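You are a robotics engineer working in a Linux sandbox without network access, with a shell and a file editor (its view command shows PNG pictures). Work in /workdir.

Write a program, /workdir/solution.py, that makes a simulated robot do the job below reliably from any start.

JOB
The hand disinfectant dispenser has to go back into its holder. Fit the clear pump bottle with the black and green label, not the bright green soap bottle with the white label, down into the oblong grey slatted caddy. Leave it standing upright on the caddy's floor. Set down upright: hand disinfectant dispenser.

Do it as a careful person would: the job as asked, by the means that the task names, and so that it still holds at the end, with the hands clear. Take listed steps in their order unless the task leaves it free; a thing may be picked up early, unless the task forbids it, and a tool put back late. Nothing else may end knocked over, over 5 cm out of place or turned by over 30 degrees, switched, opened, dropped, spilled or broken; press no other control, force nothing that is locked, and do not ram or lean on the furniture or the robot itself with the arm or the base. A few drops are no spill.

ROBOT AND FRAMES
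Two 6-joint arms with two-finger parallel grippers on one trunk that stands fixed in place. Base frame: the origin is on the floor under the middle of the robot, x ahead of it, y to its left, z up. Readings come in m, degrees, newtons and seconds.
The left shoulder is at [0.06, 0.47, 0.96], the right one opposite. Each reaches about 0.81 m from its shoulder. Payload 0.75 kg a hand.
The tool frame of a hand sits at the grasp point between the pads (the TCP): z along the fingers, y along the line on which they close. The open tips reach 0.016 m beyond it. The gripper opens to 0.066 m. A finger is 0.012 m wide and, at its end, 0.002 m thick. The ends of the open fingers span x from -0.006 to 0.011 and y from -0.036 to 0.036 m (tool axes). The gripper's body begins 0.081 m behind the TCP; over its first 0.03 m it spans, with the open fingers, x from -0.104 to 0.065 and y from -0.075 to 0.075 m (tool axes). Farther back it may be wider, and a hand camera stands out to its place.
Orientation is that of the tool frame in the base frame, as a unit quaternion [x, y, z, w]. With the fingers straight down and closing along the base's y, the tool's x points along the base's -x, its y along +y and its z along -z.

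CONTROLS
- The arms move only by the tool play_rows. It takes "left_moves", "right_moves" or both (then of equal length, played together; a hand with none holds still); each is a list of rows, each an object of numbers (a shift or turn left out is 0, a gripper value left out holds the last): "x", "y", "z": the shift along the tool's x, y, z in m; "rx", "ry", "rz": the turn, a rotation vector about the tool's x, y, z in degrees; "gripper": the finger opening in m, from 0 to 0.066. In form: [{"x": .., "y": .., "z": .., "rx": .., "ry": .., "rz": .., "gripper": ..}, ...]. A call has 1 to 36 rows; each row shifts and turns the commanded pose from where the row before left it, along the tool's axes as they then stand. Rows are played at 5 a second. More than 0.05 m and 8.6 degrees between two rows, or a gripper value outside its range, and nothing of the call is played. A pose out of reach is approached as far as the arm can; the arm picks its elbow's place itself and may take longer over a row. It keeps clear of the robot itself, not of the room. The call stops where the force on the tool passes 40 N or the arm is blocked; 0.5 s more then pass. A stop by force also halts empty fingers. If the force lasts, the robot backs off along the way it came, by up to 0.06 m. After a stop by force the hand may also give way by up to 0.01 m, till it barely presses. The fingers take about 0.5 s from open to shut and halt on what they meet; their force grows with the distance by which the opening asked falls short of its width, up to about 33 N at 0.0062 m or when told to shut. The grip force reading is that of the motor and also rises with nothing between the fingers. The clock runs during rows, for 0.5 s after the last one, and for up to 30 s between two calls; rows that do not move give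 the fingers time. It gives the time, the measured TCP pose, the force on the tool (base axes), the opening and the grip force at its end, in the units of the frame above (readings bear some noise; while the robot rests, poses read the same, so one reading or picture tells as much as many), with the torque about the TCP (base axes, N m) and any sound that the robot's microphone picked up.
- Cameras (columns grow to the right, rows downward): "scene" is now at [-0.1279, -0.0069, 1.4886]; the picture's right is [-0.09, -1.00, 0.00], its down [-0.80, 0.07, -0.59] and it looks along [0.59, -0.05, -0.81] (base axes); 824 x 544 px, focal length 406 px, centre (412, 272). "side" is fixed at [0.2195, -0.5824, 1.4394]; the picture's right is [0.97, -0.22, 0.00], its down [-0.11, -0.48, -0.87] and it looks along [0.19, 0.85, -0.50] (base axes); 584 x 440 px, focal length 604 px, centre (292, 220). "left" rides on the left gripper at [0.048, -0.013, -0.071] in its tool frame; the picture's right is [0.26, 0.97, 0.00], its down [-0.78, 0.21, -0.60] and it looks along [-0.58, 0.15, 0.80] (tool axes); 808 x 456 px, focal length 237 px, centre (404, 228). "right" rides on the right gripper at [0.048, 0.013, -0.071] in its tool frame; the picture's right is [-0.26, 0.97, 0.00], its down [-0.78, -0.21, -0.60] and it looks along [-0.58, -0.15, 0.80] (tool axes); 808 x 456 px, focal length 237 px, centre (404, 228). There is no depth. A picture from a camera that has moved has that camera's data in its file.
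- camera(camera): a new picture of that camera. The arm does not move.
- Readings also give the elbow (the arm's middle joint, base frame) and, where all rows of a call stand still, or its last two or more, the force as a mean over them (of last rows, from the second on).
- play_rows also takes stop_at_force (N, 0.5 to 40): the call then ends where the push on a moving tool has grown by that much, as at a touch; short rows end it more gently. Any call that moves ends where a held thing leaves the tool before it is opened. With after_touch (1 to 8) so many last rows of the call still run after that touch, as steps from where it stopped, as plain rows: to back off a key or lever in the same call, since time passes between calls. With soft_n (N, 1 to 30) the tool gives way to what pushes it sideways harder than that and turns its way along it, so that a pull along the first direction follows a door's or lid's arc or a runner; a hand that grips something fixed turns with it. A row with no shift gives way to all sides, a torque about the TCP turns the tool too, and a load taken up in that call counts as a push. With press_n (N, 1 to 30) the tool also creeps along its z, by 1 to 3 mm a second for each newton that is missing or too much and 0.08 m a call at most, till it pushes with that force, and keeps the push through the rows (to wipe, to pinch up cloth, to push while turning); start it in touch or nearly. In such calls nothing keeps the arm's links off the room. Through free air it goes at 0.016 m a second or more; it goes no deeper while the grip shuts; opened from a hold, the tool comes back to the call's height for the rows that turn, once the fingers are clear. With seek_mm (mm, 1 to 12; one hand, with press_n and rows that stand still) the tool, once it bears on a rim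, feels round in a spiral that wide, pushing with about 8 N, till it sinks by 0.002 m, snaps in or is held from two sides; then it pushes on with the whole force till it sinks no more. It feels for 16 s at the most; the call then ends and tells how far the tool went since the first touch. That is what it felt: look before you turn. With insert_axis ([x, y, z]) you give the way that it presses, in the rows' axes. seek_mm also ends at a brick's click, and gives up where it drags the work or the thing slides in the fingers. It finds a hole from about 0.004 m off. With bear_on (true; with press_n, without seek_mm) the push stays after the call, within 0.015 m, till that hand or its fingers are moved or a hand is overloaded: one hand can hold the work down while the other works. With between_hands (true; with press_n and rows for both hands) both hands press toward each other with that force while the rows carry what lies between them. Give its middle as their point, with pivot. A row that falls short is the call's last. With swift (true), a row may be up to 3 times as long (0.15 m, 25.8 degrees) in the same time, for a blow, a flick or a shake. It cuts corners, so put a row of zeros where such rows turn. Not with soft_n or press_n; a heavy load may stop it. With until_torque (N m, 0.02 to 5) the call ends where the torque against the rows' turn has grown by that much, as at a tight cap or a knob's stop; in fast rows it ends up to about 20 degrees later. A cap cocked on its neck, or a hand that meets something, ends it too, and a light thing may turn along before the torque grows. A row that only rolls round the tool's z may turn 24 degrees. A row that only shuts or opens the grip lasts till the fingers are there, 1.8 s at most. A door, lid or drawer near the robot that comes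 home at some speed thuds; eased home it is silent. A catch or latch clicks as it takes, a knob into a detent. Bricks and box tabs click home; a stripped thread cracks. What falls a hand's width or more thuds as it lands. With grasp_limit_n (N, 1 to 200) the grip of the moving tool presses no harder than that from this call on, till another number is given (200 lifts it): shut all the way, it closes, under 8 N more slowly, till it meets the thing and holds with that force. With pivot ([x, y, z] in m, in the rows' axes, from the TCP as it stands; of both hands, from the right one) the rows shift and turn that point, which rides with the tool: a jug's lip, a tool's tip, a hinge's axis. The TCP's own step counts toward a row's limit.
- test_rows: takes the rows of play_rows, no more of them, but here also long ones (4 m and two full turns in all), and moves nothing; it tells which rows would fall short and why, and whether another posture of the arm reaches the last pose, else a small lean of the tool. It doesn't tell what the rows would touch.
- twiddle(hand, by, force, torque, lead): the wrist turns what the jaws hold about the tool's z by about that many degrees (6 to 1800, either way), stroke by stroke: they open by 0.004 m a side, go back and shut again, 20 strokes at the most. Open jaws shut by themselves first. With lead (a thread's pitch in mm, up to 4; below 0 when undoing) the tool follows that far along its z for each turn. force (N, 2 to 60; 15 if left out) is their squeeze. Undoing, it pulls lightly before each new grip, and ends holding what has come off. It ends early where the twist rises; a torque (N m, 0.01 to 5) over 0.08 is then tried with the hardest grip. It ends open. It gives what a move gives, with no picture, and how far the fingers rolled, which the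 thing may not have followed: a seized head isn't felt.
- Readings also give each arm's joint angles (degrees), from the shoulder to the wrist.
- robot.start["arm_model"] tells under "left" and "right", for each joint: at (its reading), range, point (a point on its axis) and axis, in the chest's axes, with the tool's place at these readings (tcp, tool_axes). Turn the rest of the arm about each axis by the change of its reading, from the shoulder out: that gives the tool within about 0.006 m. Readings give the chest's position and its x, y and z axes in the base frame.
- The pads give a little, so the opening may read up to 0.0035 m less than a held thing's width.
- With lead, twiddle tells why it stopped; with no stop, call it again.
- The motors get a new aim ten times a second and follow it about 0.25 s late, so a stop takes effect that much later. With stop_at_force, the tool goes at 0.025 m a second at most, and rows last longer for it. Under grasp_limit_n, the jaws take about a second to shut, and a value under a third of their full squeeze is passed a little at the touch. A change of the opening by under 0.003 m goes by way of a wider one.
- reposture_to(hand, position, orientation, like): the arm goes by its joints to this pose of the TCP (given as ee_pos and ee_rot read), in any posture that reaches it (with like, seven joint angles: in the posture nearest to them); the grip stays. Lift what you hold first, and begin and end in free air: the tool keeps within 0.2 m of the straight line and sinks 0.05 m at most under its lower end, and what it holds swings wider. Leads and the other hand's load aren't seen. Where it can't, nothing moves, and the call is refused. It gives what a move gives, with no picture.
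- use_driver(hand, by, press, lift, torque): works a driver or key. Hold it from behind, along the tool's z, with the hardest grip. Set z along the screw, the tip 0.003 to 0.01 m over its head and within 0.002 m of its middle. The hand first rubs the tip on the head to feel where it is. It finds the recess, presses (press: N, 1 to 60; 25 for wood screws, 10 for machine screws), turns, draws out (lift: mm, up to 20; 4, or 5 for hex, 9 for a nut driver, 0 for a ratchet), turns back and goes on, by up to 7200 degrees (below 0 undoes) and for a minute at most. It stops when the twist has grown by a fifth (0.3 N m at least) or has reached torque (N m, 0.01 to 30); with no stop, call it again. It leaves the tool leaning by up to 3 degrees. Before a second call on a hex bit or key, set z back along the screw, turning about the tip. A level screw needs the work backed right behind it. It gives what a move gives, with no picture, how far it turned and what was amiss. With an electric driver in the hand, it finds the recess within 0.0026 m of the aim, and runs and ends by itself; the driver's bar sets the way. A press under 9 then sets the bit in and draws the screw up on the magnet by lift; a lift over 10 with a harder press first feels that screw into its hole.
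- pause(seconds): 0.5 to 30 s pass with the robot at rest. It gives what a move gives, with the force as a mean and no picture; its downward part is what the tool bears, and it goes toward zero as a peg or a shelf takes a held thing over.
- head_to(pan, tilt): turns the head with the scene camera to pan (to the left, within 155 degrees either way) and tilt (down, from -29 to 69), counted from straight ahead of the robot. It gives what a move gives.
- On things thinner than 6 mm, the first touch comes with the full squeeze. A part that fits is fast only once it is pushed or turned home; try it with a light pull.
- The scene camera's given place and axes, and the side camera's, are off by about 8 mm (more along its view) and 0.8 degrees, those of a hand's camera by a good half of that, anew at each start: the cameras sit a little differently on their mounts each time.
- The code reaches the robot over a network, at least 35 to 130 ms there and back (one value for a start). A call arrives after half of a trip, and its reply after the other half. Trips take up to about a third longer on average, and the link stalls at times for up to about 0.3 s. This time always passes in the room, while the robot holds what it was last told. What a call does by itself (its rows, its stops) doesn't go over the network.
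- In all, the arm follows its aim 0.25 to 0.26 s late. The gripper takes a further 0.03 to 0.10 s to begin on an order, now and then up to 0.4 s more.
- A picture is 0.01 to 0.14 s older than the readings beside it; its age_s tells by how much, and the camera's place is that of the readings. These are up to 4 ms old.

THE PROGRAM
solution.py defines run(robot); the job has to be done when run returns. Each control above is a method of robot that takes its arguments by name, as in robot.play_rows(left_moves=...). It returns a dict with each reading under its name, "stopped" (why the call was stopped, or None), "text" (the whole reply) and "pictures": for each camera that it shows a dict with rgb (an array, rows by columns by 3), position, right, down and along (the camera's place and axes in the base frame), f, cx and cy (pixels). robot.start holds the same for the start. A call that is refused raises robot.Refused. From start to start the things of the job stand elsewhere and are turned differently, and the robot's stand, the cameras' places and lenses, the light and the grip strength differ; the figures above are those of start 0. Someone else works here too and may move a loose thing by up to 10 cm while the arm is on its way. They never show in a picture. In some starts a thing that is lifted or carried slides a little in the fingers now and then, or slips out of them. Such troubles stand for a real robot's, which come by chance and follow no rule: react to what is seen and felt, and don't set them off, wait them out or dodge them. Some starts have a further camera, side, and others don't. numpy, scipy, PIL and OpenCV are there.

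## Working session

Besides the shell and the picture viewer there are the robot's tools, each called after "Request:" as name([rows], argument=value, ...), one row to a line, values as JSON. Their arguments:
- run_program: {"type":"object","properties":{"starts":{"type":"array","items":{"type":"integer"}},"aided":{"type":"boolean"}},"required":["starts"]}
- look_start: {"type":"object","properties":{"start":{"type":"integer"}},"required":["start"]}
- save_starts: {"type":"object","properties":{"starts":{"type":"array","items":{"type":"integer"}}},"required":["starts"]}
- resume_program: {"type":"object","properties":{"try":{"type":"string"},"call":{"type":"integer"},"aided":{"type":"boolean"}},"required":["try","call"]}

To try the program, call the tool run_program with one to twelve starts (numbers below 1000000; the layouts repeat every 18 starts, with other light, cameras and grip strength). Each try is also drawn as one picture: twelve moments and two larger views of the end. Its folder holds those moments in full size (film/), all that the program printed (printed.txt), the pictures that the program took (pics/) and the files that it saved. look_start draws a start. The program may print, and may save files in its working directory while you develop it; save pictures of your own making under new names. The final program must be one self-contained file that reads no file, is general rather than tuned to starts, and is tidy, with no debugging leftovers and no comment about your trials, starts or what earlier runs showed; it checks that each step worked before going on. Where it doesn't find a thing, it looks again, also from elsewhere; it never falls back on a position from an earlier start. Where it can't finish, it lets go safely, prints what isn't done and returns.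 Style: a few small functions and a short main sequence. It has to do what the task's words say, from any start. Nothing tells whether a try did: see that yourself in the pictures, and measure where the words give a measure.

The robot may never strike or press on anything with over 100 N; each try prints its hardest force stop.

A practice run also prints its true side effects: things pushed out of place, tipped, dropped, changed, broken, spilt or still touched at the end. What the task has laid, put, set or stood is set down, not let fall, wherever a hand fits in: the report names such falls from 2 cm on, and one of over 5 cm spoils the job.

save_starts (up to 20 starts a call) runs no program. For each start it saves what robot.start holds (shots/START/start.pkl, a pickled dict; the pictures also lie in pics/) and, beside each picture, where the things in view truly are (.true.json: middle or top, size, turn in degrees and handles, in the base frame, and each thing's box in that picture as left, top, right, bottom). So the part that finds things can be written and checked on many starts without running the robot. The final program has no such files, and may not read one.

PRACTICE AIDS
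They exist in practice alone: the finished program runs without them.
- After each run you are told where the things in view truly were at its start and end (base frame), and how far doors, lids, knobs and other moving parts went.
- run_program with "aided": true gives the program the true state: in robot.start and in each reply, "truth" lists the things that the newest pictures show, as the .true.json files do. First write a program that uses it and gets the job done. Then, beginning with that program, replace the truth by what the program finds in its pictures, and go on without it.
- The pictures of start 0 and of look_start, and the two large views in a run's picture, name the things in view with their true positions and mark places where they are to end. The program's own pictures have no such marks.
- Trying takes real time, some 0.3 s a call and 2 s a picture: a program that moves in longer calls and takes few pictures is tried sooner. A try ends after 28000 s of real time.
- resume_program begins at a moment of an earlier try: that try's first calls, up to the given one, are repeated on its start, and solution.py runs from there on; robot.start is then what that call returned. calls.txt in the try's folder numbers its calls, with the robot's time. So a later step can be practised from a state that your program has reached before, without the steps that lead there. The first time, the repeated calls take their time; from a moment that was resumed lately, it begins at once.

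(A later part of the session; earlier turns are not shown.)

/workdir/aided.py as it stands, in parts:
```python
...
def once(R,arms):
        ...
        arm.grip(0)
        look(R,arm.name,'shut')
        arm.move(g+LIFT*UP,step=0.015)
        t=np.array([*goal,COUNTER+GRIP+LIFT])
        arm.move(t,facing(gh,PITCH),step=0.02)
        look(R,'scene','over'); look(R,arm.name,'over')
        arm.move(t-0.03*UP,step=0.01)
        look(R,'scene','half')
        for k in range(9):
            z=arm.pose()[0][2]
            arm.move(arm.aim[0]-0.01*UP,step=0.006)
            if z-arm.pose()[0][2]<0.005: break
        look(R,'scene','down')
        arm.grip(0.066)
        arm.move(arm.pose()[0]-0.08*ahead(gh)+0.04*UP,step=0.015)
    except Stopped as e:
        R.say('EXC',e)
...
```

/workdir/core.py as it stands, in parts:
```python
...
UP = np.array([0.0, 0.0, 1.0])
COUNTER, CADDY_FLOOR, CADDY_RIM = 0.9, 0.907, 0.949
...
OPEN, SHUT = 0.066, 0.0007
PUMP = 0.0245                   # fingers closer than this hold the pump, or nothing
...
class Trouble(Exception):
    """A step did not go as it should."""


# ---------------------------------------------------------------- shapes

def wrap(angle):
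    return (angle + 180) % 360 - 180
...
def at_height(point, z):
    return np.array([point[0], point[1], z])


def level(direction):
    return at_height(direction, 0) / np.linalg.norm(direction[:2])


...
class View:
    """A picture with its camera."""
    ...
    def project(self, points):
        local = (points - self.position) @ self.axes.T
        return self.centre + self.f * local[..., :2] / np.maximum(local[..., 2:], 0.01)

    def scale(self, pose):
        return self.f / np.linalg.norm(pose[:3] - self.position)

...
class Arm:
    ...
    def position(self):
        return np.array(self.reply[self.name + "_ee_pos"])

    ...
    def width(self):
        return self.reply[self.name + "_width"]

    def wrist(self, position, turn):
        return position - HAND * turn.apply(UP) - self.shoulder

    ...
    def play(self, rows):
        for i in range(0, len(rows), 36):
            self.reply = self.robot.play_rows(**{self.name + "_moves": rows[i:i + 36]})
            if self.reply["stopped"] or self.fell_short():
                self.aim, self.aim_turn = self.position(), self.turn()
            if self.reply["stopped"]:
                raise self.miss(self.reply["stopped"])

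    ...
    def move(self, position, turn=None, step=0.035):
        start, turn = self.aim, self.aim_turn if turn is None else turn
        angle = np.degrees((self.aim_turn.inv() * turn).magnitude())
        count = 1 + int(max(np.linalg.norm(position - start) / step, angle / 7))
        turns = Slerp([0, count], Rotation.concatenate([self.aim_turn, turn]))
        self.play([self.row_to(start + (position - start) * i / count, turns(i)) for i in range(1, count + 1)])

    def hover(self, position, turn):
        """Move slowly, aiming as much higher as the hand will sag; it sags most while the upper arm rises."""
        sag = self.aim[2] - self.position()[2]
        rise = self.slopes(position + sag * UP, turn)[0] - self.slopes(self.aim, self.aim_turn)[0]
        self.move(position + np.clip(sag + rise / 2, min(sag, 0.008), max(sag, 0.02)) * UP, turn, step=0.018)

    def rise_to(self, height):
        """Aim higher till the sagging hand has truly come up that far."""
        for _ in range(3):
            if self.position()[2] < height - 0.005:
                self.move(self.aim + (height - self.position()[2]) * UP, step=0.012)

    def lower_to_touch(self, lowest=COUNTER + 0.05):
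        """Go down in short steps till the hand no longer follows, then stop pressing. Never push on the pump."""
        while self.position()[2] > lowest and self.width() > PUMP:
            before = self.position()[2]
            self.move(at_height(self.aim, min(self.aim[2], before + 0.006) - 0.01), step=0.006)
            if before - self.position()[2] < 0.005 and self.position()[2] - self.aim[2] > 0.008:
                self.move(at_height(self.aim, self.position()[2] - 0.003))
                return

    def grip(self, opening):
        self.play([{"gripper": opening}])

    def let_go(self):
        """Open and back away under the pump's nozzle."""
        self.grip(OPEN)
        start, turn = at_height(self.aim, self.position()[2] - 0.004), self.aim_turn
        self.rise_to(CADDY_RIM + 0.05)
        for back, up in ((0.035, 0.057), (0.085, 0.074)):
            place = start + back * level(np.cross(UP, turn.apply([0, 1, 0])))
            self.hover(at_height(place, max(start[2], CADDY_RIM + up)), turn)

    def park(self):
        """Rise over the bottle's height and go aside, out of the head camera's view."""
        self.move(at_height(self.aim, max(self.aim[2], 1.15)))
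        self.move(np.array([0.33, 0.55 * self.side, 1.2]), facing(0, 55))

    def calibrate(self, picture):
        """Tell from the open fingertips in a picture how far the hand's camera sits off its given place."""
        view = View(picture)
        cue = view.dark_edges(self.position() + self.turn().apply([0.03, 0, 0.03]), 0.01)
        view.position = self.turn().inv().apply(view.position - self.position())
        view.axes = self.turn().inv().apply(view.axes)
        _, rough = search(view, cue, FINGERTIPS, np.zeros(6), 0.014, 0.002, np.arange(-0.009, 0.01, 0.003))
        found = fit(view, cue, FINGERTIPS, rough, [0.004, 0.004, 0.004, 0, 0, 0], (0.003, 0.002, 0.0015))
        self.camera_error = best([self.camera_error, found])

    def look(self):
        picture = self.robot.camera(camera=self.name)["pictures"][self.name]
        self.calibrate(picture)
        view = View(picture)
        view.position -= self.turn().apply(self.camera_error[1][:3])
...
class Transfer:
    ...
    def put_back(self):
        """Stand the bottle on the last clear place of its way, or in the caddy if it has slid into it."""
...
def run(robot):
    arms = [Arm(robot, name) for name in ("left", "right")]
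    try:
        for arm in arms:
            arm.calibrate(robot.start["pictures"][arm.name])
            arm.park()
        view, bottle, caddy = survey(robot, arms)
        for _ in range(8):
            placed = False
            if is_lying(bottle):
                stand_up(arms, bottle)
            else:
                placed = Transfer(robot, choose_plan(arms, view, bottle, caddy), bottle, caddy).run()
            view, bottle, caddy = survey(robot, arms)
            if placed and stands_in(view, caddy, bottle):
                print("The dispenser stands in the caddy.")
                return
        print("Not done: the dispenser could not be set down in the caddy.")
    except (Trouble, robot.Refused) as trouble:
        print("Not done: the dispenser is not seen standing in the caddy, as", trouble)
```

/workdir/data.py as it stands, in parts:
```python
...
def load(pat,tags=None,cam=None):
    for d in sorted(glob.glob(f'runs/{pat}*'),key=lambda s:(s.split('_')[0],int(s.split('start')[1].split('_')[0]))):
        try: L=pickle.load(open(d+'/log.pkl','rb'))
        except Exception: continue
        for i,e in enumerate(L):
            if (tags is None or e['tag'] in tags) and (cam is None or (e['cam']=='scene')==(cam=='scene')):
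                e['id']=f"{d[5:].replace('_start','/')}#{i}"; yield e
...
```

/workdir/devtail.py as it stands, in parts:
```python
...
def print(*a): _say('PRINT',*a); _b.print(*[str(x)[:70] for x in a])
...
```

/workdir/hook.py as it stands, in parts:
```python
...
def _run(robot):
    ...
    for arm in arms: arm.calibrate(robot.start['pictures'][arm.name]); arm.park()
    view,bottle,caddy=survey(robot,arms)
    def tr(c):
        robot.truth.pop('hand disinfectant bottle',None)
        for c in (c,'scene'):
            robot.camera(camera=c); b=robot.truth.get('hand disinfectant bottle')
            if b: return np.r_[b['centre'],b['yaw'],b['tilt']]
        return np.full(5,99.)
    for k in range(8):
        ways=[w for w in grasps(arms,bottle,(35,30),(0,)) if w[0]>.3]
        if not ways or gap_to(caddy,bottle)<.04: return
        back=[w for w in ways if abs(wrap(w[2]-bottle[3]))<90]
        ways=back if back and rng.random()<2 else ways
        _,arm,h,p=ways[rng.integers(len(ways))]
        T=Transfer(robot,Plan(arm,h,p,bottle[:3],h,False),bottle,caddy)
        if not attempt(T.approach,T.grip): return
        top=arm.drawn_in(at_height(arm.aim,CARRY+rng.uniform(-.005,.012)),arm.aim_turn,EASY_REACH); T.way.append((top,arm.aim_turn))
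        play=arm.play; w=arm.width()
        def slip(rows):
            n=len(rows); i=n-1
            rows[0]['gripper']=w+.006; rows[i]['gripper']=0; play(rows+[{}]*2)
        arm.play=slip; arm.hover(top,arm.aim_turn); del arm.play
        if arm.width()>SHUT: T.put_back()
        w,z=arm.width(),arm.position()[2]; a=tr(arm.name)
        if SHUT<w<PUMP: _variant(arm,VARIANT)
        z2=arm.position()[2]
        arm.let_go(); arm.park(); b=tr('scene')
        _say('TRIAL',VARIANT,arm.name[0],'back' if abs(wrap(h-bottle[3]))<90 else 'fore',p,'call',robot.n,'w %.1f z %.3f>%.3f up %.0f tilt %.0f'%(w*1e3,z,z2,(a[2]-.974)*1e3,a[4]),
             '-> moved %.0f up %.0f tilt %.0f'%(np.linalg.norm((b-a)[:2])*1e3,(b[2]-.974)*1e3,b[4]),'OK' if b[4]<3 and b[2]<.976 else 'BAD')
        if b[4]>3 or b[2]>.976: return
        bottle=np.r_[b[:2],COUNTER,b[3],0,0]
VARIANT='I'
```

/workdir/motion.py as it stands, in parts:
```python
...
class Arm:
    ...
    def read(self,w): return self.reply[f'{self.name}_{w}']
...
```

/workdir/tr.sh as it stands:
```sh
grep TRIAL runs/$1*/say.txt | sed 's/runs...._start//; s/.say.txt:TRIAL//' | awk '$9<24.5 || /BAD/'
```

View /workdir/pics/t44.png

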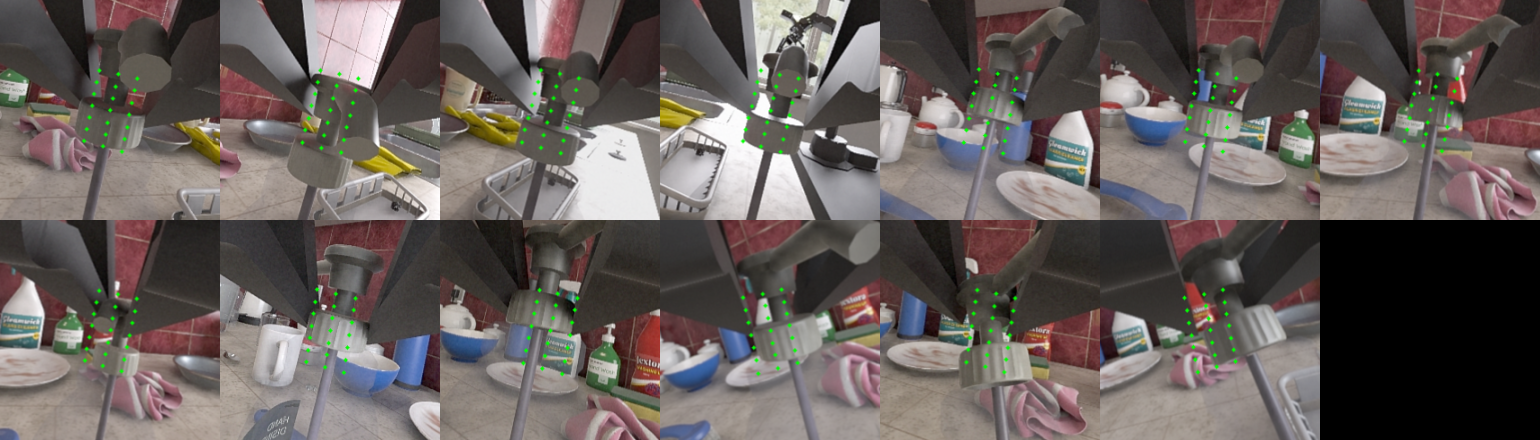

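```bash
cd /workdir && cat > t45.py <<'E'
import pickle,cv2,numpy as np,core as C
S=pickle.load(open('t44.pkl','rb'))
def shift(a,b,place):
    size=(int(0.05*b.scale(place)),)*2
    A,B=[cv2.getRectSubPix(v.rgb.mean(-1),size,tuple(b.project(place))) for v in(a,b)]
    flow=cv2.calcOpticalFlowFarneback(A,B,None,0.5,3,21,5,7,1.5,0)
    return np.percentile(np.linalg.norm(flow,axis=-1),92)/b.scale(place)
for n,s in S:
    V=[C.View(e['pic']) for e in s]; o=[]; free=[]
    for i in range(1,len(s)):
        d=s[i-1]['p'][2]-s[i]['p'][2]; rel=(s[i]['b']['centre'][2]-s[i]['p'][2])-(s[0]['b']['centre'][2]-s[0]['p'][2])
        f=shift(V[i-1],V[i],s[i]['p']-.02*C.UP)
        if i>=len(s)-5: o.append('%4.1f %3.1f (%4.1f)'%(d*1e3,f*1e3,rel*1e3))
        else: free.append((f-.45*abs(d))*1e3)
    print(n,len(s),'%4.1f'%max(free+[-9]),'|',' | '.join(o))
E
python t45.py
```

```text
238 17  0.7 |  2.5 0.6 (-1.7) |  1.8 0.3 (-0.9) |  0.1 0.8 (-0.8) |  0.2 1.1 (-1.6) |  0.1 0.7 (-1.5)
238 15  0.4 |  1.2 0.2 ( 0.7) |  2.4 0.3 ( 0.1) |  1.1 0.5 ( 0.2) |  1.1 0.7 ( 1.3) |  1.7 1.2 ( 3.0)
238 17  0.4 |  2.9 0.7 (-1.2) |  1.0 0.4 (-1.2) |  0.3 0.9 (-0.9) |  0.3 0.7 (-0.6) |  0.4 0.8 (-0.2)
238 17  0.0 |  2.2 0.4 (-0.2) |  0.0 0.9 (-0.2) |  0.0 0.8 (-0.2) |  0.2 0.8 ( 0.0) |  0.1 0.9 ( 0.1)
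241 18  0.3 |  1.6 0.4 (-1.5) |  1.1 0.7 (-1.4) | -0.1 0.2 (-1.5) | -0.1 0.7 (-1.6) |  0.1 0.5 (-1.5)
241 17  0.1 |  0.9 0.3 (-1.8) |  0.0 0.9 (-1.8) |  0.1 0.5 (-1.7) |  0.1 0.6 (-1.6) |  0.1 0.7 (-1.5)
241 20  0.5 |  3.3 0.9 (-1.9) |  0.1 0.7 (-1.8) |  0.1 0.5 (-1.7) |  0.0 0.8 (-1.7) | -0.1 0.8 (-1.8)
241 14  0.8 |  3.1 0.8 (-0.6) |  0.4 0.8 (-0.2) |  1.1 0.3 ( 0.9) |  0.7 0.4 ( 1.6) |  0.9 0.4 ( 2.5)
246 21  0.7 |  0.1 0.4 ( 0.7) |  0.2 0.4 ( 0.9) |  0.1 0.3 ( 1.0) |  0.3 0.3 ( 1.3) |  0.1 0.4 ( 1.4)
254 6 -9.0 |  0.1 0.3 ( 0.1) |  0.0 0.4 ( 0.1) |  0.1 0.3 ( 0.2) |  0.1 0.3 ( 0.3) |  0.0 0.4 ( 0.3)
254 15  0.7 | -0.1 0.3 (-0.1) |  0.1 0.6 (-0.0) | -0.1 0.5 (-0.1) |  0.0 0.4 (-0.1) | -0.1 0.2 (-0.2)
254 10  0.2 |  1.5 0.2 (-0.8) |  2.7 0.5 (-0.1) |  0.9 0.2 (-0.2) |  1.4 1.5 ( 1.2) |  1.0 1.4 ( 2.2)
254 15  1.0 |  0.0 0.4 ( 0.3) | -0.1 0.4 ( 0.2) | -0.1 0.3 ( 0.1) | -0.1 0.5 (-0.0) | -0.1 0.4 (-0.1)
```

```bash
cd /workdir && python - <<'E'
import pickle,glob,numpy as np
for d in sorted(glob.glob('runs/050*')):
    M=pickle.load(open(d+'/moves.pkl','rb')); o=[]
    for i,m in enumerate(M):
        if m[1]=='_variant': o.append('%d:%.1f'%(round((m[4][2]-m[2][2])*1e3),(M[i-1][4][2]-m[4][2])*1e3))
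        elif o: print(d[-3:],*o); o=[]
E
```

```text
238 -10:-1.3 -6:-1.2 -6:2.8 -5:1.8 -4:2.1 -2:1.8 -1:1.3 1:1.6 1:2.4 4:0.7 4:2.8 4:2.5 5:1.8 8:0.1 11:0.2 14:0.1
238 -11:-0.7 -6:-1.7 -5:1.4 -5:3.3 -3:1.4 -2:2.0 0:0.5 1:1.8 2:2.5 4:1.2 4:2.4 6:1.1 8:1.1 9:1.7
238 -10:-1.1 -7:-0.4 -5:0.8 -5:2.9 -3:1.4 -2:2.0 -1:2.0 1:1.2 2:1.9 3:2.1 4:2.1 4:2.9 6:1.0 9:0.3 11:0.3 14:0.4
238 -10:-0.3 -7:0.7 -6:1.8 -5:2.0 -5:2.4 -4:2.7 -4:2.3 -2:1.2 -1:2.4 -1:2.6 0:1.8 1:2.2 4:0.0 7:0.0 10:0.2 13:0.1
241 -16:-0.5 -13:0.0 -11:1.6 -10:1.7 -9:1.6 -6:0.7 -6:3.0 -6:2.6 -4:1.1 -2:1.2 -2:3.2 0:0.7 1:1.6 3:1.1 6:-0.1 9:-0.1 12:0.1
241 -14:-0.8 -10:-0.9 -9:2.3 -8:2.2 -8:2.5 -6:1.1 -5:2.0 -3:1.4 -3:2.3 -2:2.4 0:0.8 2:0.9 5:0.0 8:0.1 11:0.1 14:0.1
241 -15:-1.1 -11:-0.8 -9:0.8 -8:1.3 -7:2.5 -7:3.0 -5:0.7 -3:1.6 -3:2.7 -2:1.5 0:1.0 1:2.4 3:1.4 3:2.8 3:3.3 5:0.1 8:0.1 11:0.0 14:-0.1
241 -10:-0.9 -5:-1.5 -5:2.7 -3:0.4 -3:3.4 -3:2.7 0:0.4 2:1.1 2:3.1 4:0.4 6:1.1 9:0.7 11:0.9
246 -24:-0.5 -22:1.1 -21:2.1 -21:3.4 -21:2.7 -20:2.1 -18:1.1 -17:2.0 -16:1.9 -15:2.1 -12:0.4 -10:0.2 -7:0.0 -4:-0.1 -1:0.1 2:0.1 5:0.2 8:0.1 11:0.3 14:0.1
254 1:0.1 4:0.0 7:0.1 10:0.1 13:0.0
254 -23:-0.5 -21:1.4 -19:0.5 -16:0.0 -13:-0.1 -10:0.0 -6:-0.2 -3:-0.1 0:0.0 3:-0.1 6:0.1 9:-0.1 12:0.0 15:-0.1
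254 -25:-0.7 -22:-0.3 -21:2.4 -20:2.3 -19:1.5 -18:2.7 -16:0.9 -15:1.4 -13:1.0
254 -17:-0.3 -16:1.7 -16:2.7 -14:1.9 -11:-0.2 -9:0.4 -6:0.6 -4:0.9 -1:-0.4 2:0.0 5:-0.1 8:-0.1 12:-0.1 15:-0.1
```

```bash
cd /workdir && python - <<'E'
s=open('core.py').read()
def rep(a,b):
    global s
    assert s.count(a)==1,a
    s=s.replace(a,b)
a=s.index('    def lower_to_touch('); b=s.index('    def park(')
s=s[:a]+'''    def lower_to_touch(self, lowest=COUNTER + 0.05):
        """Go down in short steps till the hand no longer follows, then stop pressing."""
        while self.position()[2] > lowest and self.width() > PUMP:
            before = self.position()[2]
            self.move(at_height(self.aim, min(self.aim[2], before + 0.006) - 0.01), step=0.006)
            if before - self.position()[2] < 0.005 and self.position()[2] - self.aim[2] > 0.009:
                self.move(at_height(self.aim, self.position()[2] - 0.003))
                return
        if self.holds_pump():
            self.lower_by_pump()

    def lower_by_pump(self):
        """Stand a bottle that hangs by its pump, in steps too small to work the pump."""
        for step in range(14):
            before = self.position()[2]
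            self.move(self.aim - 0.004 * UP)
            stalled = step > 2 and before - self.position()[2] < 0.0005
            if stalled or self.position()[2] - self.aim[2] > 0.007:
                return

    def grip(self, opening):
        self.play([{"gripper": opening}])

    def back_away(self, distance=0.085, aside=0.0):
        """Open, step to the right by aside, and draw back under the pump's nozzle."""
        self.grip(OPEN)
        turn, left = self.aim_turn, level(self.aim_turn.apply([0, 1, 0]))
        if aside:
            self.move(self.aim - aside * left, step=0.008)
        start = at_height(self.aim, self.position()[2] - 0.004)
        self.rise_to(CADDY_RIM + 0.05)
        for back, up in ((0.035, 0.057), (distance, 0.074)):
            self.hover(at_height(start + back * np.cross(UP, left), max(start[2], CADDY_RIM + up)), turn)

    def let_go(self):
        """After a hold on the pump its nozzle may stay hooked on a finger: feel for it, and stand it anew."""
        if not self.holds_pump():
            return self.back_away()
        above = self.position() + 0.015 * UP
        for aside in (0.008, 0.025, 0.035):
            self.back_away(0.12, aside)
            self.grip(0)
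            if self.width() <= SHUT:
                return self.grip(OPEN)
            for place in (at_height(self.aim, above[2]), above):
                self.hover(place, self.aim_turn)
            self.lower_to_touch()
        self.grip(OPEN)
        raise Stuck("its nozzle stays caught on a finger")

'''+s[b:]
rep('''    def wrist(self, position, turn):
''','''    def holds_pump(self):
        return SHUT < self.width() <= PUMP

    def wrist(self, position, turn):
''')
rep('''    """A step did not go as it should."""
''','''    """A step did not go as it should."""


class Stuck(Exception):
    """There is no safe way to go on."""
''')
rep('except (Trouble, robot.Refused) as trouble:','except (Trouble, Stuck, robot.Refused) as trouble:')
open('core.py','w').write(s)
s=open('hook.py').read()
rep("VARIANT='I'","VARIANT='0'")
rep('''        if arm.width()>SHUT: T.put_back()
        w,z=arm.width(),arm.position()[2]; a=tr(arm.name)
''','''        w,z=arm.width(),arm.position()[2]; a=tr(arm.name)
        if arm.width()>SHUT: T.put_back()
        w=min(w,arm.width()); n0=robot.n
''')
rep("'OK' if","'n%d'%(robot.n-n0),'OK' if")
s=s.replace("range(8)","range(9)")
open('hook.py','w').write(s)
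E
cat core.py devtail.py hook.py > solution.py
```

```text
(no output)
```

Request:
run_program(starts=[254,241,238,247], aided=true)

```text
start 254: the program ran to its end; ended at 302 s after 254 calls; force stops 0; side effects: something was spilt; picture: runs/051_start254/film.png
truly, at the start (base frame, m): hand disinfectant bottle middle [0.451, 0.117, 0.974], turned 38.0 degrees; sink caddy top [0.46, -0.08, 0.907], turned -90.0 degrees; steel wool tuft middle [0.458, -0.145, 0.915], turned -90.0 degrees; sink caddy middle [0.46, -0.08, 0.926], turned -90.0 degrees; disinfectant pump middle [0.449, 0.109, 1.065], slid to -0.0 (shut 0.0, open 0.009); drip tray middle [0.46, -0.08, 0.908], turned -90.0 degrees; teaspoon middle [0.57, 0.79, 0.907], turned -80.0 degrees; mug middle [0.61, 0.63, 0.947], turned -120.0 degrees; measuring jug middle [0.615, 1.0, 0.972], turned -70.0 degrees; store cupboard drawer middle [0.55, -0.092, 0.777], slid to 0.0 (shut 0.0, open 0.595); tumbler middle [0.71, 0.82, 0.946], turned -90.0 degrees; dish brush middle [0.54, 0.42, 0.92], turned -90.0 degrees; pan cupboard drawer middle [0.55, 0.516, 0.777], slid to 0.0 (shut 0.0, open 0.595)
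truly, at the end (base frame, m): hand disinfectant bottle middle [0.408, 0.062, 0.974], turned 74.0 degrees; sink caddy top [0.46, -0.08, 0.907], turned -90.0 degrees; sink plug middle [0.36, -0.6, 0.913], turned -90.0 degrees; dish brush middle [0.54, 0.42, 0.92], turned -90.0 degrees; mug middle [0.61, 0.63, 0.947], turned -120.0 degrees; teaspoon middle [0.57, 0.79, 0.907], turned -80.0 degrees
truly, parts that move: disinfectant pump slides from 0 (shut) to 9 (open) mm: -0 at the start, -0 to 5.9 on the way, -0 at the end; store cupboard drawer slides from 0 (shut) to 595 (open) mm: 0 at the start, 0 to 0 on the way, 0 at the end; pan cupboard drawer slides from 0 (shut) to 595 (open) mm: 0 at the start, 0 to 0 on the way, 0 at the end

start 241: the program ran to its end; ended at 301 s after 287 calls; force stops 0; side effects: none; picture: runs/051_start241/film.png
truly, at the start (base frame, m): hand disinfectant bottle middle [0.508, 0.291, 0.974], turned 30.0 degrees; sink caddy top [0.51, -0.03, 0.907], turned -90.0 degrees; disinfectant pump middle [0.504, 0.283, 1.065], slid to -0.0 (shut 0.0, open 0.009); steel wool tuft middle [0.508, -0.094, 0.915], turned -90.0 degrees; sink caddy middle [0.51, -0.03, 0.926], turned -90.0 degrees; drip tray middle [0.51, -0.03, 0.908], turned -90.0 degrees; dish brush middle [0.59, 0.47, 0.92], turned -90.0 degrees
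truly, at the end (base frame, m): hand disinfectant bottle middle [0.451, 0.339, 0.974], turned -89.0 degrees; sink caddy top [0.51, -0.03, 0.907], turned -90.0 degrees; disinfectant pump middle [0.446, 0.346, 1.065], slid to -0.0 (shut 0.0, open 0.009); sink plug middle [0.41, -0.55, 0.913], turned -90.0 degrees; dish brush middle [0.59, 0.47, 0.92], turned -90.0 degrees; sink plug middle [0.41, -0.85, 0.913], turned -90.0 degrees; mug middle [0.66, 0.68, 0.947], turned -120.0 degrees
truly, parts that move: disinfectant pump slides from 0 (shut) to 9 (open) mm: -0 at the start, -0 to 0.3 on the way, -0 at the end; store cupboard drawer slides from 0 (shut) to 595 (open) mm: 0 at the start, 0 to 0 on the way, 0 at the end; pan cupboard drawer slides from 0 (shut) to 595 (open) mm: 0 at the start, 0 to 0 on the way, 0 at the end

start 238: the program ran to its end; ended at 294 s after 261 calls; force stops 0; side effects: none; picture: runs/051_start238/film.png
truly, at the start (base frame, m): hand disinfectant bottle middle [0.37, 0.233, 0.974], turned -15.0 degrees; sink caddy top [0.46, -0.03, 0.907], turned -90.0 degrees; disinfectant pump middle [0.362, 0.23, 1.065], slid to -0.0 (shut 0.0, open 0.009); steel wool tuft middle [0.458, -0.095, 0.915], turned -90.0 degrees; sink caddy middle [0.46, -0.03, 0.926], turned -90.0 degrees; drip tray middle [0.46, -0.03, 0.908], turned -90.0 degrees; dish brush middle [0.54, 0.47, 0.92], turned -90.0 degrees; store cupboard drawer middle [0.55, -0.042, 0.777], slid to 0.0 (shut 0.0, open 0.595)
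truly, at the end (base frame, m): hand disinfectant bottle middle [0.363, 0.236, 0.974], turned -153.0 degrees; sink caddy top [0.46, -0.03, 0.907], turned -90.0 degrees; sink plug middle [0.36, -0.55, 0.913], turned -90.0 degrees; disinfectant pump middle [0.367, 0.244, 1.065], slid to -0.0 (shut 0.0, open 0.009); dish brush middle [0.54, 0.47, 0.92], turned -90.0 degrees; mug middle [0.61, 0.68, 0.947], turned -120.0 degrees; sink plug middle [0.36, -0.85, 0.913], turned -90.0 degrees
truly, parts that move: disinfectant pump slides from 0 (shut) to 9 (open) mm: -0 at the start, -0 to 2.4 on the way, -0 at the end; store cupboard drawer slides from 0 (shut) to 595 (open) mm: 0 at the start, 0 to 0 on the way, 0 at the end; pan cupboard drawer slides from 0 (shut) to 595 (open) mm: 0 at the start, 0 to 0 on the way, 0 at the end

start 247: the program ran to its end; ended at 287 s after 249 calls; force stops 0; side effects: none; picture: runs/051_start247/film.png
truly, at the start (base frame, m): hand disinfectant bottle middle [0.391, 0.121, 0.974], turned 34.0 degrees; sink caddy top [0.46, -0.08, 0.907], turned -90.0 degrees; disinfectant pump middle [0.388, 0.113, 1.065], slid to -0.0 (shut 0.0, open 0.009); steel wool tuft middle [0.458, -0.145, 0.915], turned -90.0 degrees; sink caddy middle [0.46, -0.08, 0.926], turned -90.0 degrees; drip tray middle [0.46, -0.08, 0.908], turned -90.0 degrees; dish brush middle [0.54, 0.42, 0.92], turned -90.0 degrees; store cupboard drawer middle [0.55, -0.092, 0.777], slid to 0.0 (shut 0.0, open 0.595)
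truly, at the end (base frame, m): hand disinfectant bottle middle [0.329, 0.026, 0.974], turned -33.0 degrees; sink caddy top [0.46, -0.08, 0.907], turned -90.0 degrees; sink plug middle [0.36, -0.6, 0.913], turned -90.0 degrees; dish brush middle [0.54, 0.42, 0.92], turned -90.0 degrees; mug middle [0.61, 0.63, 0.947], turned -120.0 degrees; teaspoon middle [0.57, 0.79, 0.907], turned -80.0 degrees
truly, parts that move: disinfectant pump slides from 0 (shut) to 9 (open) mm: -0 at the start, -0 to 2.4 on the way, -0 at the end; store cupboard drawer slides from 0 (shut) to 595 (open) mm: 0 at the start, 0 to 0 on the way, 0 at the end
```

```bash
cd /workdir && cp core_v7.py solution.py; sh tr.sh 051
```

```text
238 0 l back 35 call 37 w 19.7 z 1.069>1.055 up 14 tilt 2 -> moved 4 up 0 tilt 0 n9 OK
238 0 l back 30 call 164 w 20.0 z 1.082>1.061 up 19 tilt 1 -> moved 6 up 0 tilt 0 n9 OK
238 0 l back 30 call 198 w 22.3 z 1.075>1.055 up 20 tilt 1 -> moved 5 up 0 tilt 0 n9 OK
238 0 l fore 30 call 229 w 21.7 z 1.078>1.062 up 16 tilt 1 -> moved 1 up 0 tilt 0 n9 OK
238 0 l fore 35 call 261 w 21.2 z 1.075>1.057 up 18 tilt 1 -> moved 4 up 0 tilt 0 n9 OK
241 0 l back 30 call 38 w 22.2 z 1.064>1.050 up 15 tilt 0 -> moved 3 up 0 tilt 0 n9 OK
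241 0 l back 35 call 70 w 20.7 z 1.062>1.050 up 14 tilt 0 -> moved 5 up 0 tilt 0 n9 OK
241 0 l back 35 call 131 w 18.7 z 1.072>1.052 up 27 tilt 23 -> moved 37 up 0 tilt 0 n9 OK
241 0 l back 35 call 165 w 18.7 z 1.075>1.056 up 21 tilt 1 -> moved 2 up 0 tilt 0 n9 OK
241 0 l back 35 call 198 w 22.2 z 1.071>1.051 up 22 tilt 3 -> moved 1 up 0 tilt 0 n9 OK
241 0 l back 35 call 232 w 19.5 z 1.077>1.059 up 20 tilt 2 -> moved 4 up 0 tilt 0 n9 OK
241 0 l back 30 call 287 w 21.5 z 1.077>1.067 up 12 tilt 2 -> moved 4 up 0 tilt 0 n9 OK
247 0 l back 30 call 177 w 19.4 z 1.073>1.058 up 18 tilt 11 -> moved 65 up 0 tilt 0 n37 OK
254 0 l back 30 call 232 w 22.1 z 1.054>1.054 up 3 tilt 8 -> moved 49 up 0 tilt 0 n44 OK
```

```bash
cd /workdir && awk '$1>=181 && $1<=231' runs/051_start254/say.txt | grep -v PIC | cut -c1-110 | sed 's/  */ /g; s/ [0-9.]*s l / /; s/F \[[^]]*\]//' | awk '{printf "%s; ", $0} END {print ""}' | sed 's/lower_by_pump/lbp/g; s/back_away/ba/g; s/err //g; s/\. / /g'; grep TRIAL runs/051_start254/say.txt | cut -c9-100
```

```text
182 slip [0.439 0.111 1.054] [ -0 -3 -27.]  w 0.0221; 184 put_back [0.438 0.111 1.055] [ -0 -2 -29.]  w 0.0221; 185 lbp [0.438 0.111 1.056] [ -0 -2 -24.]  w 0.0221; 186 lbp [0.438 0.111 1.054] [ -0 -3 -22.]  w 0.0221; 187 lbp [0.439 0.111 1.054] [ -0 -3 -18.]  w 0.0221; 188 lbp [0.439 0.111 1.054] [ -0 -3 -14.]  w 0.0221; 189 grip [0.438 0.111 1.054] [ -0 -3 -14.]  w 0.0661; 190 ba [0.439 0.109 1.059] [-1 3 -9.]  w 0.0661; 191 ba [0.407 0.096 1.055] [ 2 -5 -20.]  w 0.0661; 192 ba [0.323 0.082 1.055] [ 1 -5 -19.]  w 0.0661; 193 grip [0.322 0.083 1.059] [ 0 -4 -16.]  w 0.0173; 194 let_go [0.321 0.084 1.062] [ -0 -3 -25.]  w 0.0173; 195 let_go [0.434 0.113 1.068] [-5 2 -9.]  w 0.0173; 196 lbp [0.435 0.111 1.066] [-3 0 -6.]  w 0.0173; 197 lbp [0.436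 0.111 1.066] [-3 -1 -3.]  w 0.0173; 198 lbp [0.436 0.11 1.061] [-2 -1 -4.]  w 0.0173; 199 lbp [0.437 0.11 1.059] [-2 -1 -2.]  w 0.0173; 200 lbp [0.437 0.11 1.058] [-1 -1 1.]  w 0.0173; 201 lbp [0.438 0.111 1.057] [-1 -0 4.]  w 0.0173; 202 lbp [0.438 0.11 1.056] [-0 -1 8.]  w 0.0173; 203 grip [0.438 0.11 1.057] [-0 -1 8.]  w 0.0661; 204 ba [0.444 0.091 1.05 ] [2 5 1.]  w 0.0659; 205 ba [0.413 0.08 1.051] [ 5 -1 -8.]  w 0.0659; 206 ba [0.329 0.066 1.053] [ 5 -2 -12.]  w 0.0659; 207 grip [0.326 0.066 1.051] [ 2 -2 -15.]  w 0.0104; 208 let_go [0.325 0.065 1.061] [ 1 -2 -27.]  w 0.0104; 209 let_go [0.437 0.109 1.073] [ -1 -2 -23.]  w 0.005; 210 lbp [0.438 0.107 1.074] [ -0 -4 -18.]  w 0.005; 211 lbp [0.438 0.108 1.071] [ -1 -3 -17.]  w 0.005; 212 lbp [0.437 0.108 1.069] [ -1 -3 -15.]  w 0.005; 213 lbp [0.438 0.109 1.065] [ -1 -2 -15.]  w 0.005; 214 lbp [0.438 0.109 1.063] [ -1 -2 -13.]  w 0.005; 215 lbp [0.437 0.109 1.06 ] [ -1 -2 -12.]  w 0.005; 216 lbp [0.437 0.109 1.058] [ -1 -2 -10.]  w 0.005; 217 lbp [0.437 0.11 1.055] [-2 -1 -9.]  w 0.005; 218 lbp [0.437 0.11 1.054] [-1 -1 -6.]  w 0.005; 219 lbp [0.438 0.11 1.052] [-1 -1 -4.]  w 0.005; 220 lbp [0.438 0.111 1.051] [-1 -1 -1.]  w 0.005; 221 lbp [0.438 0.11 1.05 ] [-0 -1 2.]  w 0.005; 222 lbp [0.439 0.11 1.049] [ 0 -1 5.]  w 0.005; 223 lbp [0.439 0.11 1.048] [ 1 -1 9.]  w 0.005; 224 grip [0.44 0.11 1.051] [ 2 -1 11.]  w 0.0659; 225 ba [0.443 0.08 1.033] [-1 3 -7.]  w 0.0659; 226 ba [0.411 0.068 1.029] [ 2 -3 -20.]  w 0.0659; 227 ba [0.327 0.055 1.029] [ 2 -2 -20.]  w 0.0659; 228 grip [0.326 0.055 1.029] [ 1 -2 -20.]  w 0.0; 229 grip [0.326 0.056 1.029] [ 0 -2 -20.]  w 0.0661; 230 park [0.326 0.052 1.124] [ 1 -5 -26.]  w 0.0661; 231 park [0.327 0.546 1.199] [-3 -4 -1.]  w 0.0661; 
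r back 35 call 30 w 33.5 z 1.051>1.033 up 19 tilt 6 -> moved 6 up 0 tilt 0 n6 OK
l back 30 call 53 w 32.6 z 1.059>1.036 up 23 tilt 1 -> moved 2 up 0 tilt 0 n6 OK
r back 30 call 79 w 33.5 z 1.054>1.034 up 22 tilt 3 -> moved 5 up 0 tilt 0 n6 OK
l back 30 call 101 w 32.0 z 1.052>1.034 up 18 tilt 1 -> moved 1 up 0 tilt 0 n6 OK
l back 30 call 123 w 31.0 z 1.050>1.030 up 26 tilt 0 -> moved 2 up 0 tilt 0 n6 OK
l back 30 call 149 w 31.7 z 1.057>1.029 up 28 tilt 1 -> moved 1 up 0 tilt 0 n6 OK
l back 35 call 172 w 32.8 z 1.063>1.039 up 24 tilt 1 -> moved 1 up 0 tilt 0 n6 OK
l back 30 call 232 w 22.1 z 1.054>1.054 up 3 tilt 8 -> moved 49 up 0 tilt 0 n44 OK
r back 35 call 254 w 31.5 z 1.053>1.032 up 22 tilt 2 -> moved 2 up 0 tilt 0 n6 OK
```

```bash
cd /workdir && python - <<'E'
import pickle,glob,numpy as np
for d in sorted(glob.glob('runs/051*')):
    M=pickle.load(open(d+'/moves.pkl','rb')); o=[]
    for i,m in enumerate(M):
        if m[1]=='lower_by_pump': o.append('%.1f'%((M[i-1][4][2]-m[4][2])*1e3))
        elif o: print(d[-3:],*o,'| then',*['%d'%round((M[j][4][2]-M[i-1][4][2])*1e3) for j in range(i,i+4)]); o=[]
E
```

```text
238 -1.3 1.0 1.7 2.5 3.8 1.4 3.2 2.5 1.9 0.0 | then 0 -8 5 8
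238 -0.3 1.3 3.5 2.5 2.8 2.6 2.9 2.4 4.3 0.7 1.8 | then 0 -10 -12 -14
238 -0.4 1.3 2.8 2.3 3.4 3.6 3.1 1.5 2.8 2.0 0.1 | then 0 -11 -10 -15
238 -0.3 0.6 4.7 2.7 1.8 3.1 2.4 2.4 1.6 0.0 | then 0 -7 -11 -12
238 -0.5 2.0 2.5 3.1 2.8 2.5 2.8 3.3 1.9 1.2 0.0 | then 0 -7 -10 -13
241 -0.4 2.1 2.7 2.3 2.4 1.1 3.2 2.8 1.0 0.9 0.1 | then -3 -7 -8 -10
241 -0.8 -0.3 1.8 0.9 2.4 2.7 2.5 2.9 1.1 2.1 0.0 | then -4 -9 -1 1
241 -1.4 -0.5 3.2 2.4 1.5 1.4 2.5 2.9 2.0 4.2 3.8 0.7 0.3 | then -5 -6 3 6
241 -2.0 1.0 3.0 4.1 1.1 3.2 2.3 2.8 2.9 3.6 0.3 | then -3 -7 4 7
241 -1.2 -0.4 2.5 2.7 2.2 3.1 3.2 1.8 3.4 4.1 2.5 -0.2 | then -5 -6 7 8
241 -1.1 1.9 4.1 2.5 2.1 2.4 1.7 2.2 3.5 2.4 -0.1 | then -5 -11 0 2
241 -0.3 0.9 3.4 1.9 2.2 2.7 1.9 1.7 -0.2 | then -3 -11 -5 -9
247 -0.4 1.9 2.0 2.8 2.8 2.0 0.9 3.9 1.3 0.1 | then -2 -1 2 3
247 2.9 -0.6 4.4 4.3 3.9 3.4 0.6 | then 2 3 3 6
247 1.3 1.8 4.2 4.8 4.0 1.5 3.1 | then -1 -6 -3 -1
254 -0.4 1.3 0.6 0.0 | then 0 5 1 2
254 1.6 0.7 4.6 2.1 0.9 1.3 0.2 | then 0 -7 -5 -3
254 -0.6 2.8 2.2 3.2 2.7 2.8 2.3 2.8 0.9 1.7 1.0 1.3 1.2 0.2 | then 2 -15 -19 -20
```

```bash
cd /workdir && python - <<'E'
s=open('core.py').read()
def rep(a,b):
    global s
    assert s.count(a)==1,a
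    s=s.replace(a,b)
rep("before - self.position()[2] < 0.0005","before - self.position()[2] < 0.001")
rep("self.move(self.aim - aside * left, step=0.008)","self.move(self.aim - aside * left - 0.012 * UP, step=0.008)")
rep('"""Open, step to the right by aside, and draw back under the pump\'s nozzle."""','"""Open and draw back under the pump\'s nozzle; with aside, first duck away from it to the right."""')
open('core.py','w').write(s)
E
cat core.py devtail.py hook.py > solution.py
```

```text
(no output)
```

Request:
run_program(starts=[254,241,247,235], aided=true)

```text
start 254: the program ran to its end; ended at 265 s after 215 calls; force stops 0; side effects: none; picture: runs/052_start254/film.png
truly, at the start (base frame, m): hand disinfectant bottle middle [0.451, 0.117, 0.974], turned 38.0 degrees; sink caddy top [0.46, -0.08, 0.907], turned -90.0 degrees; steel wool tuft middle [0.458, -0.145, 0.915], turned -90.0 degrees; sink caddy middle [0.46, -0.08, 0.926], turned -90.0 degrees; disinfectant pump middle [0.449, 0.109, 1.065], slid to -0.0 (shut 0.0, open 0.009); drip tray middle [0.46, -0.08, 0.908], turned -90.0 degrees; teaspoon middle [0.57, 0.79, 0.907], turned -80.0 degrees; mug middle [0.61, 0.63, 0.947], turned -120.0 degrees; measuring jug middle [0.615, 1.0, 0.972], turned -70.0 degrees; store cupboard drawer middle [0.55, -0.092, 0.777], slid to 0.0 (shut 0.0, open 0.595); tumbler middle [0.71, 0.82, 0.946], turned -90.0 degrees; dish brush middle [0.54, 0.42, 0.92], turned -90.0 degrees; pan cupboard drawer middle [0.55, 0.516, 0.777], slid to 0.0 (shut 0.0, open 0.595)
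truly, at the end (base frame, m): hand disinfectant bottle middle [0.439, 0.106, 0.974], turned 0.0 degrees; sink caddy top [0.46, -0.08, 0.907], turned -90.0 degrees; sink plug middle [0.36, -0.6, 0.913], turned -90.0 degrees; dish brush middle [0.54, 0.42, 0.92], turned -90.0 degrees; mug middle [0.61, 0.63, 0.947], turned -120.0 degrees; teaspoon middle [0.57, 0.79, 0.907], turned -80.0 degrees
truly, parts that move: disinfectant pump slides from 0 (shut) to 9 (open) mm: -0 at the start, -0 to 1 on the way, -0 at the end; store cupboard drawer slides from 0 (shut) to 595 (open) mm: 0 at the start, 0 to 0 on the way, 0 at the end; pan cupboard drawer slides from 0 (shut) to 595 (open) mm: 0 at the start, 0 to 0 on the way, 0 at the end

start 241: the program ran to its end; ended at 58 s after 49 calls; force stops 0; side effects: hand rub tipped; picture: runs/052_start241/film.png
truly, at the start (base frame, m): hand disinfectant bottle middle [0.508, 0.291, 0.974], turned 30.0 degrees; sink caddy top [0.51, -0.03, 0.907], turned -90.0 degrees; disinfectant pump middle [0.504, 0.283, 1.065], slid to -0.0 (shut 0.0, open 0.009); steel wool tuft middle [0.508, -0.094, 0.915], turned -90.0 degrees; sink caddy middle [0.51, -0.03, 0.926], turned -90.0 degrees; drip tray middle [0.51, -0.03, 0.908], turned -90.0 degrees; dish brush middle [0.59, 0.47, 0.92], turned -90.0 degrees
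truly, at the end (base frame, m): hand disinfectant bottle middle [0.392, 0.212, 0.924], turned 113.0 degrees; sink caddy top [0.51, -0.03, 0.907], turned -90.0 degrees; sink plug middle [0.41, -0.55, 0.913], turned -90.0 degrees; dish brush middle [0.59, 0.47, 0.92], turned -90.0 degrees; sink plug middle [0.41, -0.85, 0.913], turned -90.0 degrees
truly, parts that move: disinfectant pump slides from 0 (shut) to 9 (open) mm: -0 at the start, -0 to 1.6 on the way, -0 at the end; store cupboard drawer slides from 0 (shut) to 595 (open) mm: 0 at the start, 0 to 0 on the way, 0 at the end; pan cupboard drawer slides from 0 (shut) to 595 (open) mm: 0 at the start, 0 to 0 on the way, 0 at the end

start 247: the program ran to its end; ended at 254 s after 217 calls; force stops 0; side effects: none; picture: runs/052_start247/film.png
truly, at the start (base frame, m): hand disinfectant bottle middle [0.391, 0.121, 0.974], turned 34.0 degrees; sink caddy top [0.46, -0.08, 0.907], turned -90.0 degrees; disinfectant pump middle [0.388, 0.113, 1.065], slid to -0.0 (shut 0.0, open 0.009); steel wool tuft middle [0.458, -0.145, 0.915], turned -90.0 degrees; sink caddy middle [0.46, -0.08, 0.926], turned -90.0 degrees; drip tray middle [0.46, -0.08, 0.908], turned -90.0 degrees; dish brush middle [0.54, 0.42, 0.92], turned -90.0 degrees; store cupboard drawer middle [0.55, -0.092, 0.777], slid to 0.0 (shut 0.0, open 0.595)
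truly, at the end (base frame, m): hand disinfectant bottle middle [0.324, 0.023, 0.974], turned -59.0 degrees; sink caddy top [0.46, -0.08, 0.907], turned -90.0 degrees; sink plug middle [0.36, -0.6, 0.913], turned -90.0 degrees; dish brush middle [0.54, 0.42, 0.92], turned -90.0 degrees; mug middle [0.61, 0.63, 0.947], turned -120.0 degrees; teaspoon middle [0.57, 0.79, 0.907], turned -80.0 degrees
truly, parts that move: disinfectant pump slides from 0 (shut) to 9 (open) mm: -0 at the start, -0 to 0.5 on the way, -0 at the end; store cupboard drawer slides from 0 (shut) to 595 (open) mm: 0 at the start, 0 to 0 on the way, 0 at the end

start 235: the program crashed; ended at 133 s after 108 calls; force stops 0; side effects: hand rub pump is still touched; picture: runs/052_start235/film.png
truly, at the start (base frame, m): hand disinfectant bottle middle [0.374, -0.002, 0.974], turned 25.0 degrees; sink caddy top [0.51, -0.13, 0.907], turned -90.0 degrees; disinfectant pump middle [0.37, -0.01, 1.065], slid to -0.0 (shut 0.0, open 0.009); sink caddy middle [0.51, -0.13, 0.926], turned -90.0 degrees; steel wool tuft middle [0.508, -0.195, 0.915], turned -90.0 degrees; drip tray middle [0.51, -0.13, 0.908], turned -90.0 degrees; dish brush middle [0.59, 0.37, 0.92], turned -90.0 degrees
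truly, at the end (base frame, m): hand disinfectant bottle middle [0.352, -0.027, 0.975], turned 97.0 degrees; sink caddy top [0.51, -0.13, 0.907], turned -90.0 degrees; disinfectant pump middle [0.354, -0.032, 1.066], slid to -0.0 (shut 0.0, open 0.009); sink caddy middle [0.51, -0.13, 0.926], turned -90.0 degrees; drip tray middle [0.51, -0.13, 0.908], turned -90.0 degrees; steel wool tuft middle [0.508, -0.195, 0.915], turned -90.0 degrees; sink plug middle [0.41, -0.65, 0.913], turned -90.0 degrees; store cupboard drawer middle [0.6, -0.142, 0.777], slid to 0.0 (shut 0.0, open 0.595); dish brush middle [0.59, 0.37, 0.92], turned -90.0 degrees; dish cloth middle [0.761, 0.069, 0.914], its own corners [[0.722, 0.1, 0.901], [0.678, 0.025, 0.902], [0.844, -0.002, 0.901], [0.853, 0.168, 0.904]], 29% lying open
truly, parts that move: disinfectant pump slides from 0 (shut) to 9 (open) mm: -0 at the start, -0 to 0.7 on the way, -0 at the end; store cupboard drawer slides from 0 (shut) to 595 (open) mm: 0 at the start, 0 to 0 on the way, 0 at the end
Traceback (most recent call last):
  File "solution.py", line 832, in run
    try: _run(R)
         ~~~~^^^
  File "solution.py", line 886, in _run
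    arm.let_go(); arm.park(); b=tr('scene')
    ~~~~~~~~~~^^
  File "solution.py", line 432, in let_go
    raise Stuck("its nozzle stays caught on a finger")
<run_path>.Stuck: its nozzle stays caught on a finger
```

```bash
cd /workdir && cp core_v7.py solution.py; cp core.py core_v8.py; sh tr.sh 052; grep -c TRIAL runs/052*/say.txt
```

```text
241 0 l back 30 call 49 w 22.2 z 1.064>1.059 up 20 tilt 8 -> moved 129 up -50 tilt 90 n25 BAD
254 0 l back 30 call 145 w 18.7 z 1.058>1.057 up 0 tilt 0 -> moved 2 up 0 tilt 0 n9 OK
runs/052_start235/say.txt:2
runs/052_start241/say.txt:1
runs/052_start247/say.txt:9
runs/052_start254/say.txt:9
```

```bash
cd /workdir && cat > t46.py <<'E'
import pickle,glob,numpy as np,sys
for d in sorted(glob.glob('runs/%s*'%sys.argv[1])):
    M=pickle.load(open(d+'/moves.pkl','rb')); o=[]
    for i,m in enumerate(M):
        if m[1]=='lower_by_pump': o.append('%.1f'%((M[i-1][4][2]-m[4][2])*1e3))
        elif o:
            p=M[i-1]
            print(d[-3:],p[0][0],'w%.0f'%(p[8]*1e3),*o,'z %.3f lag %d'%(p[4][2],(p[4][2]-p[2][2])*1e3),'| then',*['%d'%round((M[j][4][2]-p[4][2])*1e3) for j in range(i,min(i+4,len(M)))]); o=[]
E
python t46.py 052; grep "PIC.*tr " runs/052_start235/say.txt | tail -1;  python - <<'E'
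import cv2,pickle,numpy as np
L=pickle.load(open('runs/052_start235/log.pkl','rb'))
a=np.asarray(L[-1]['pic']['rgb'],np.uint8)[::-1,::-1,::-1][96:,200:600]
f=cv2.imread('runs/052_start235/film.png')[620:980,640:][::-1,::-1]
cv2.imwrite('pics/h235.png',(255*(np.hstack([a,f])/255)**.65).astype(np.uint8))
E
```

```text
235 l w22 -0.2 6.0 3.4 7.6 3.8 2.5 2.7 0.1 z 1.048 lag -7 | then -1 -3 -6 -9
235 l w18 2.9 2.9 2.0 0.3 z 1.054 lag -12 | then 2 1 1 -8
235 l w17 3.6 2.9 0.1 0.6 z 1.056 lag -10 | then -3 -3 -5 -8
235 l w8 4.3 2.9 3.0 0.6 z 1.052 lag -14 | then -1
241 l w22 -0.3 1.0 4.0 1.3 2.8 0.9 z 1.059 lag -4 | then -2 -5 -7 -11
241 l w17 -0.5 2.1 3.5 2.6 3.5 4.0 4.0 3.2 1.0 z 1.052 lag 6 | then -2 -17 -19 -22
254 l w19 -0.4 0.6 1.0 0.2 z 1.057 lag -13 | then -2 -4 -4 -10
65   PIC 17 left tr true [0.357, 0.01, 1.001] 10.0 10 caddy [0.51, -0.13] -90.0
```

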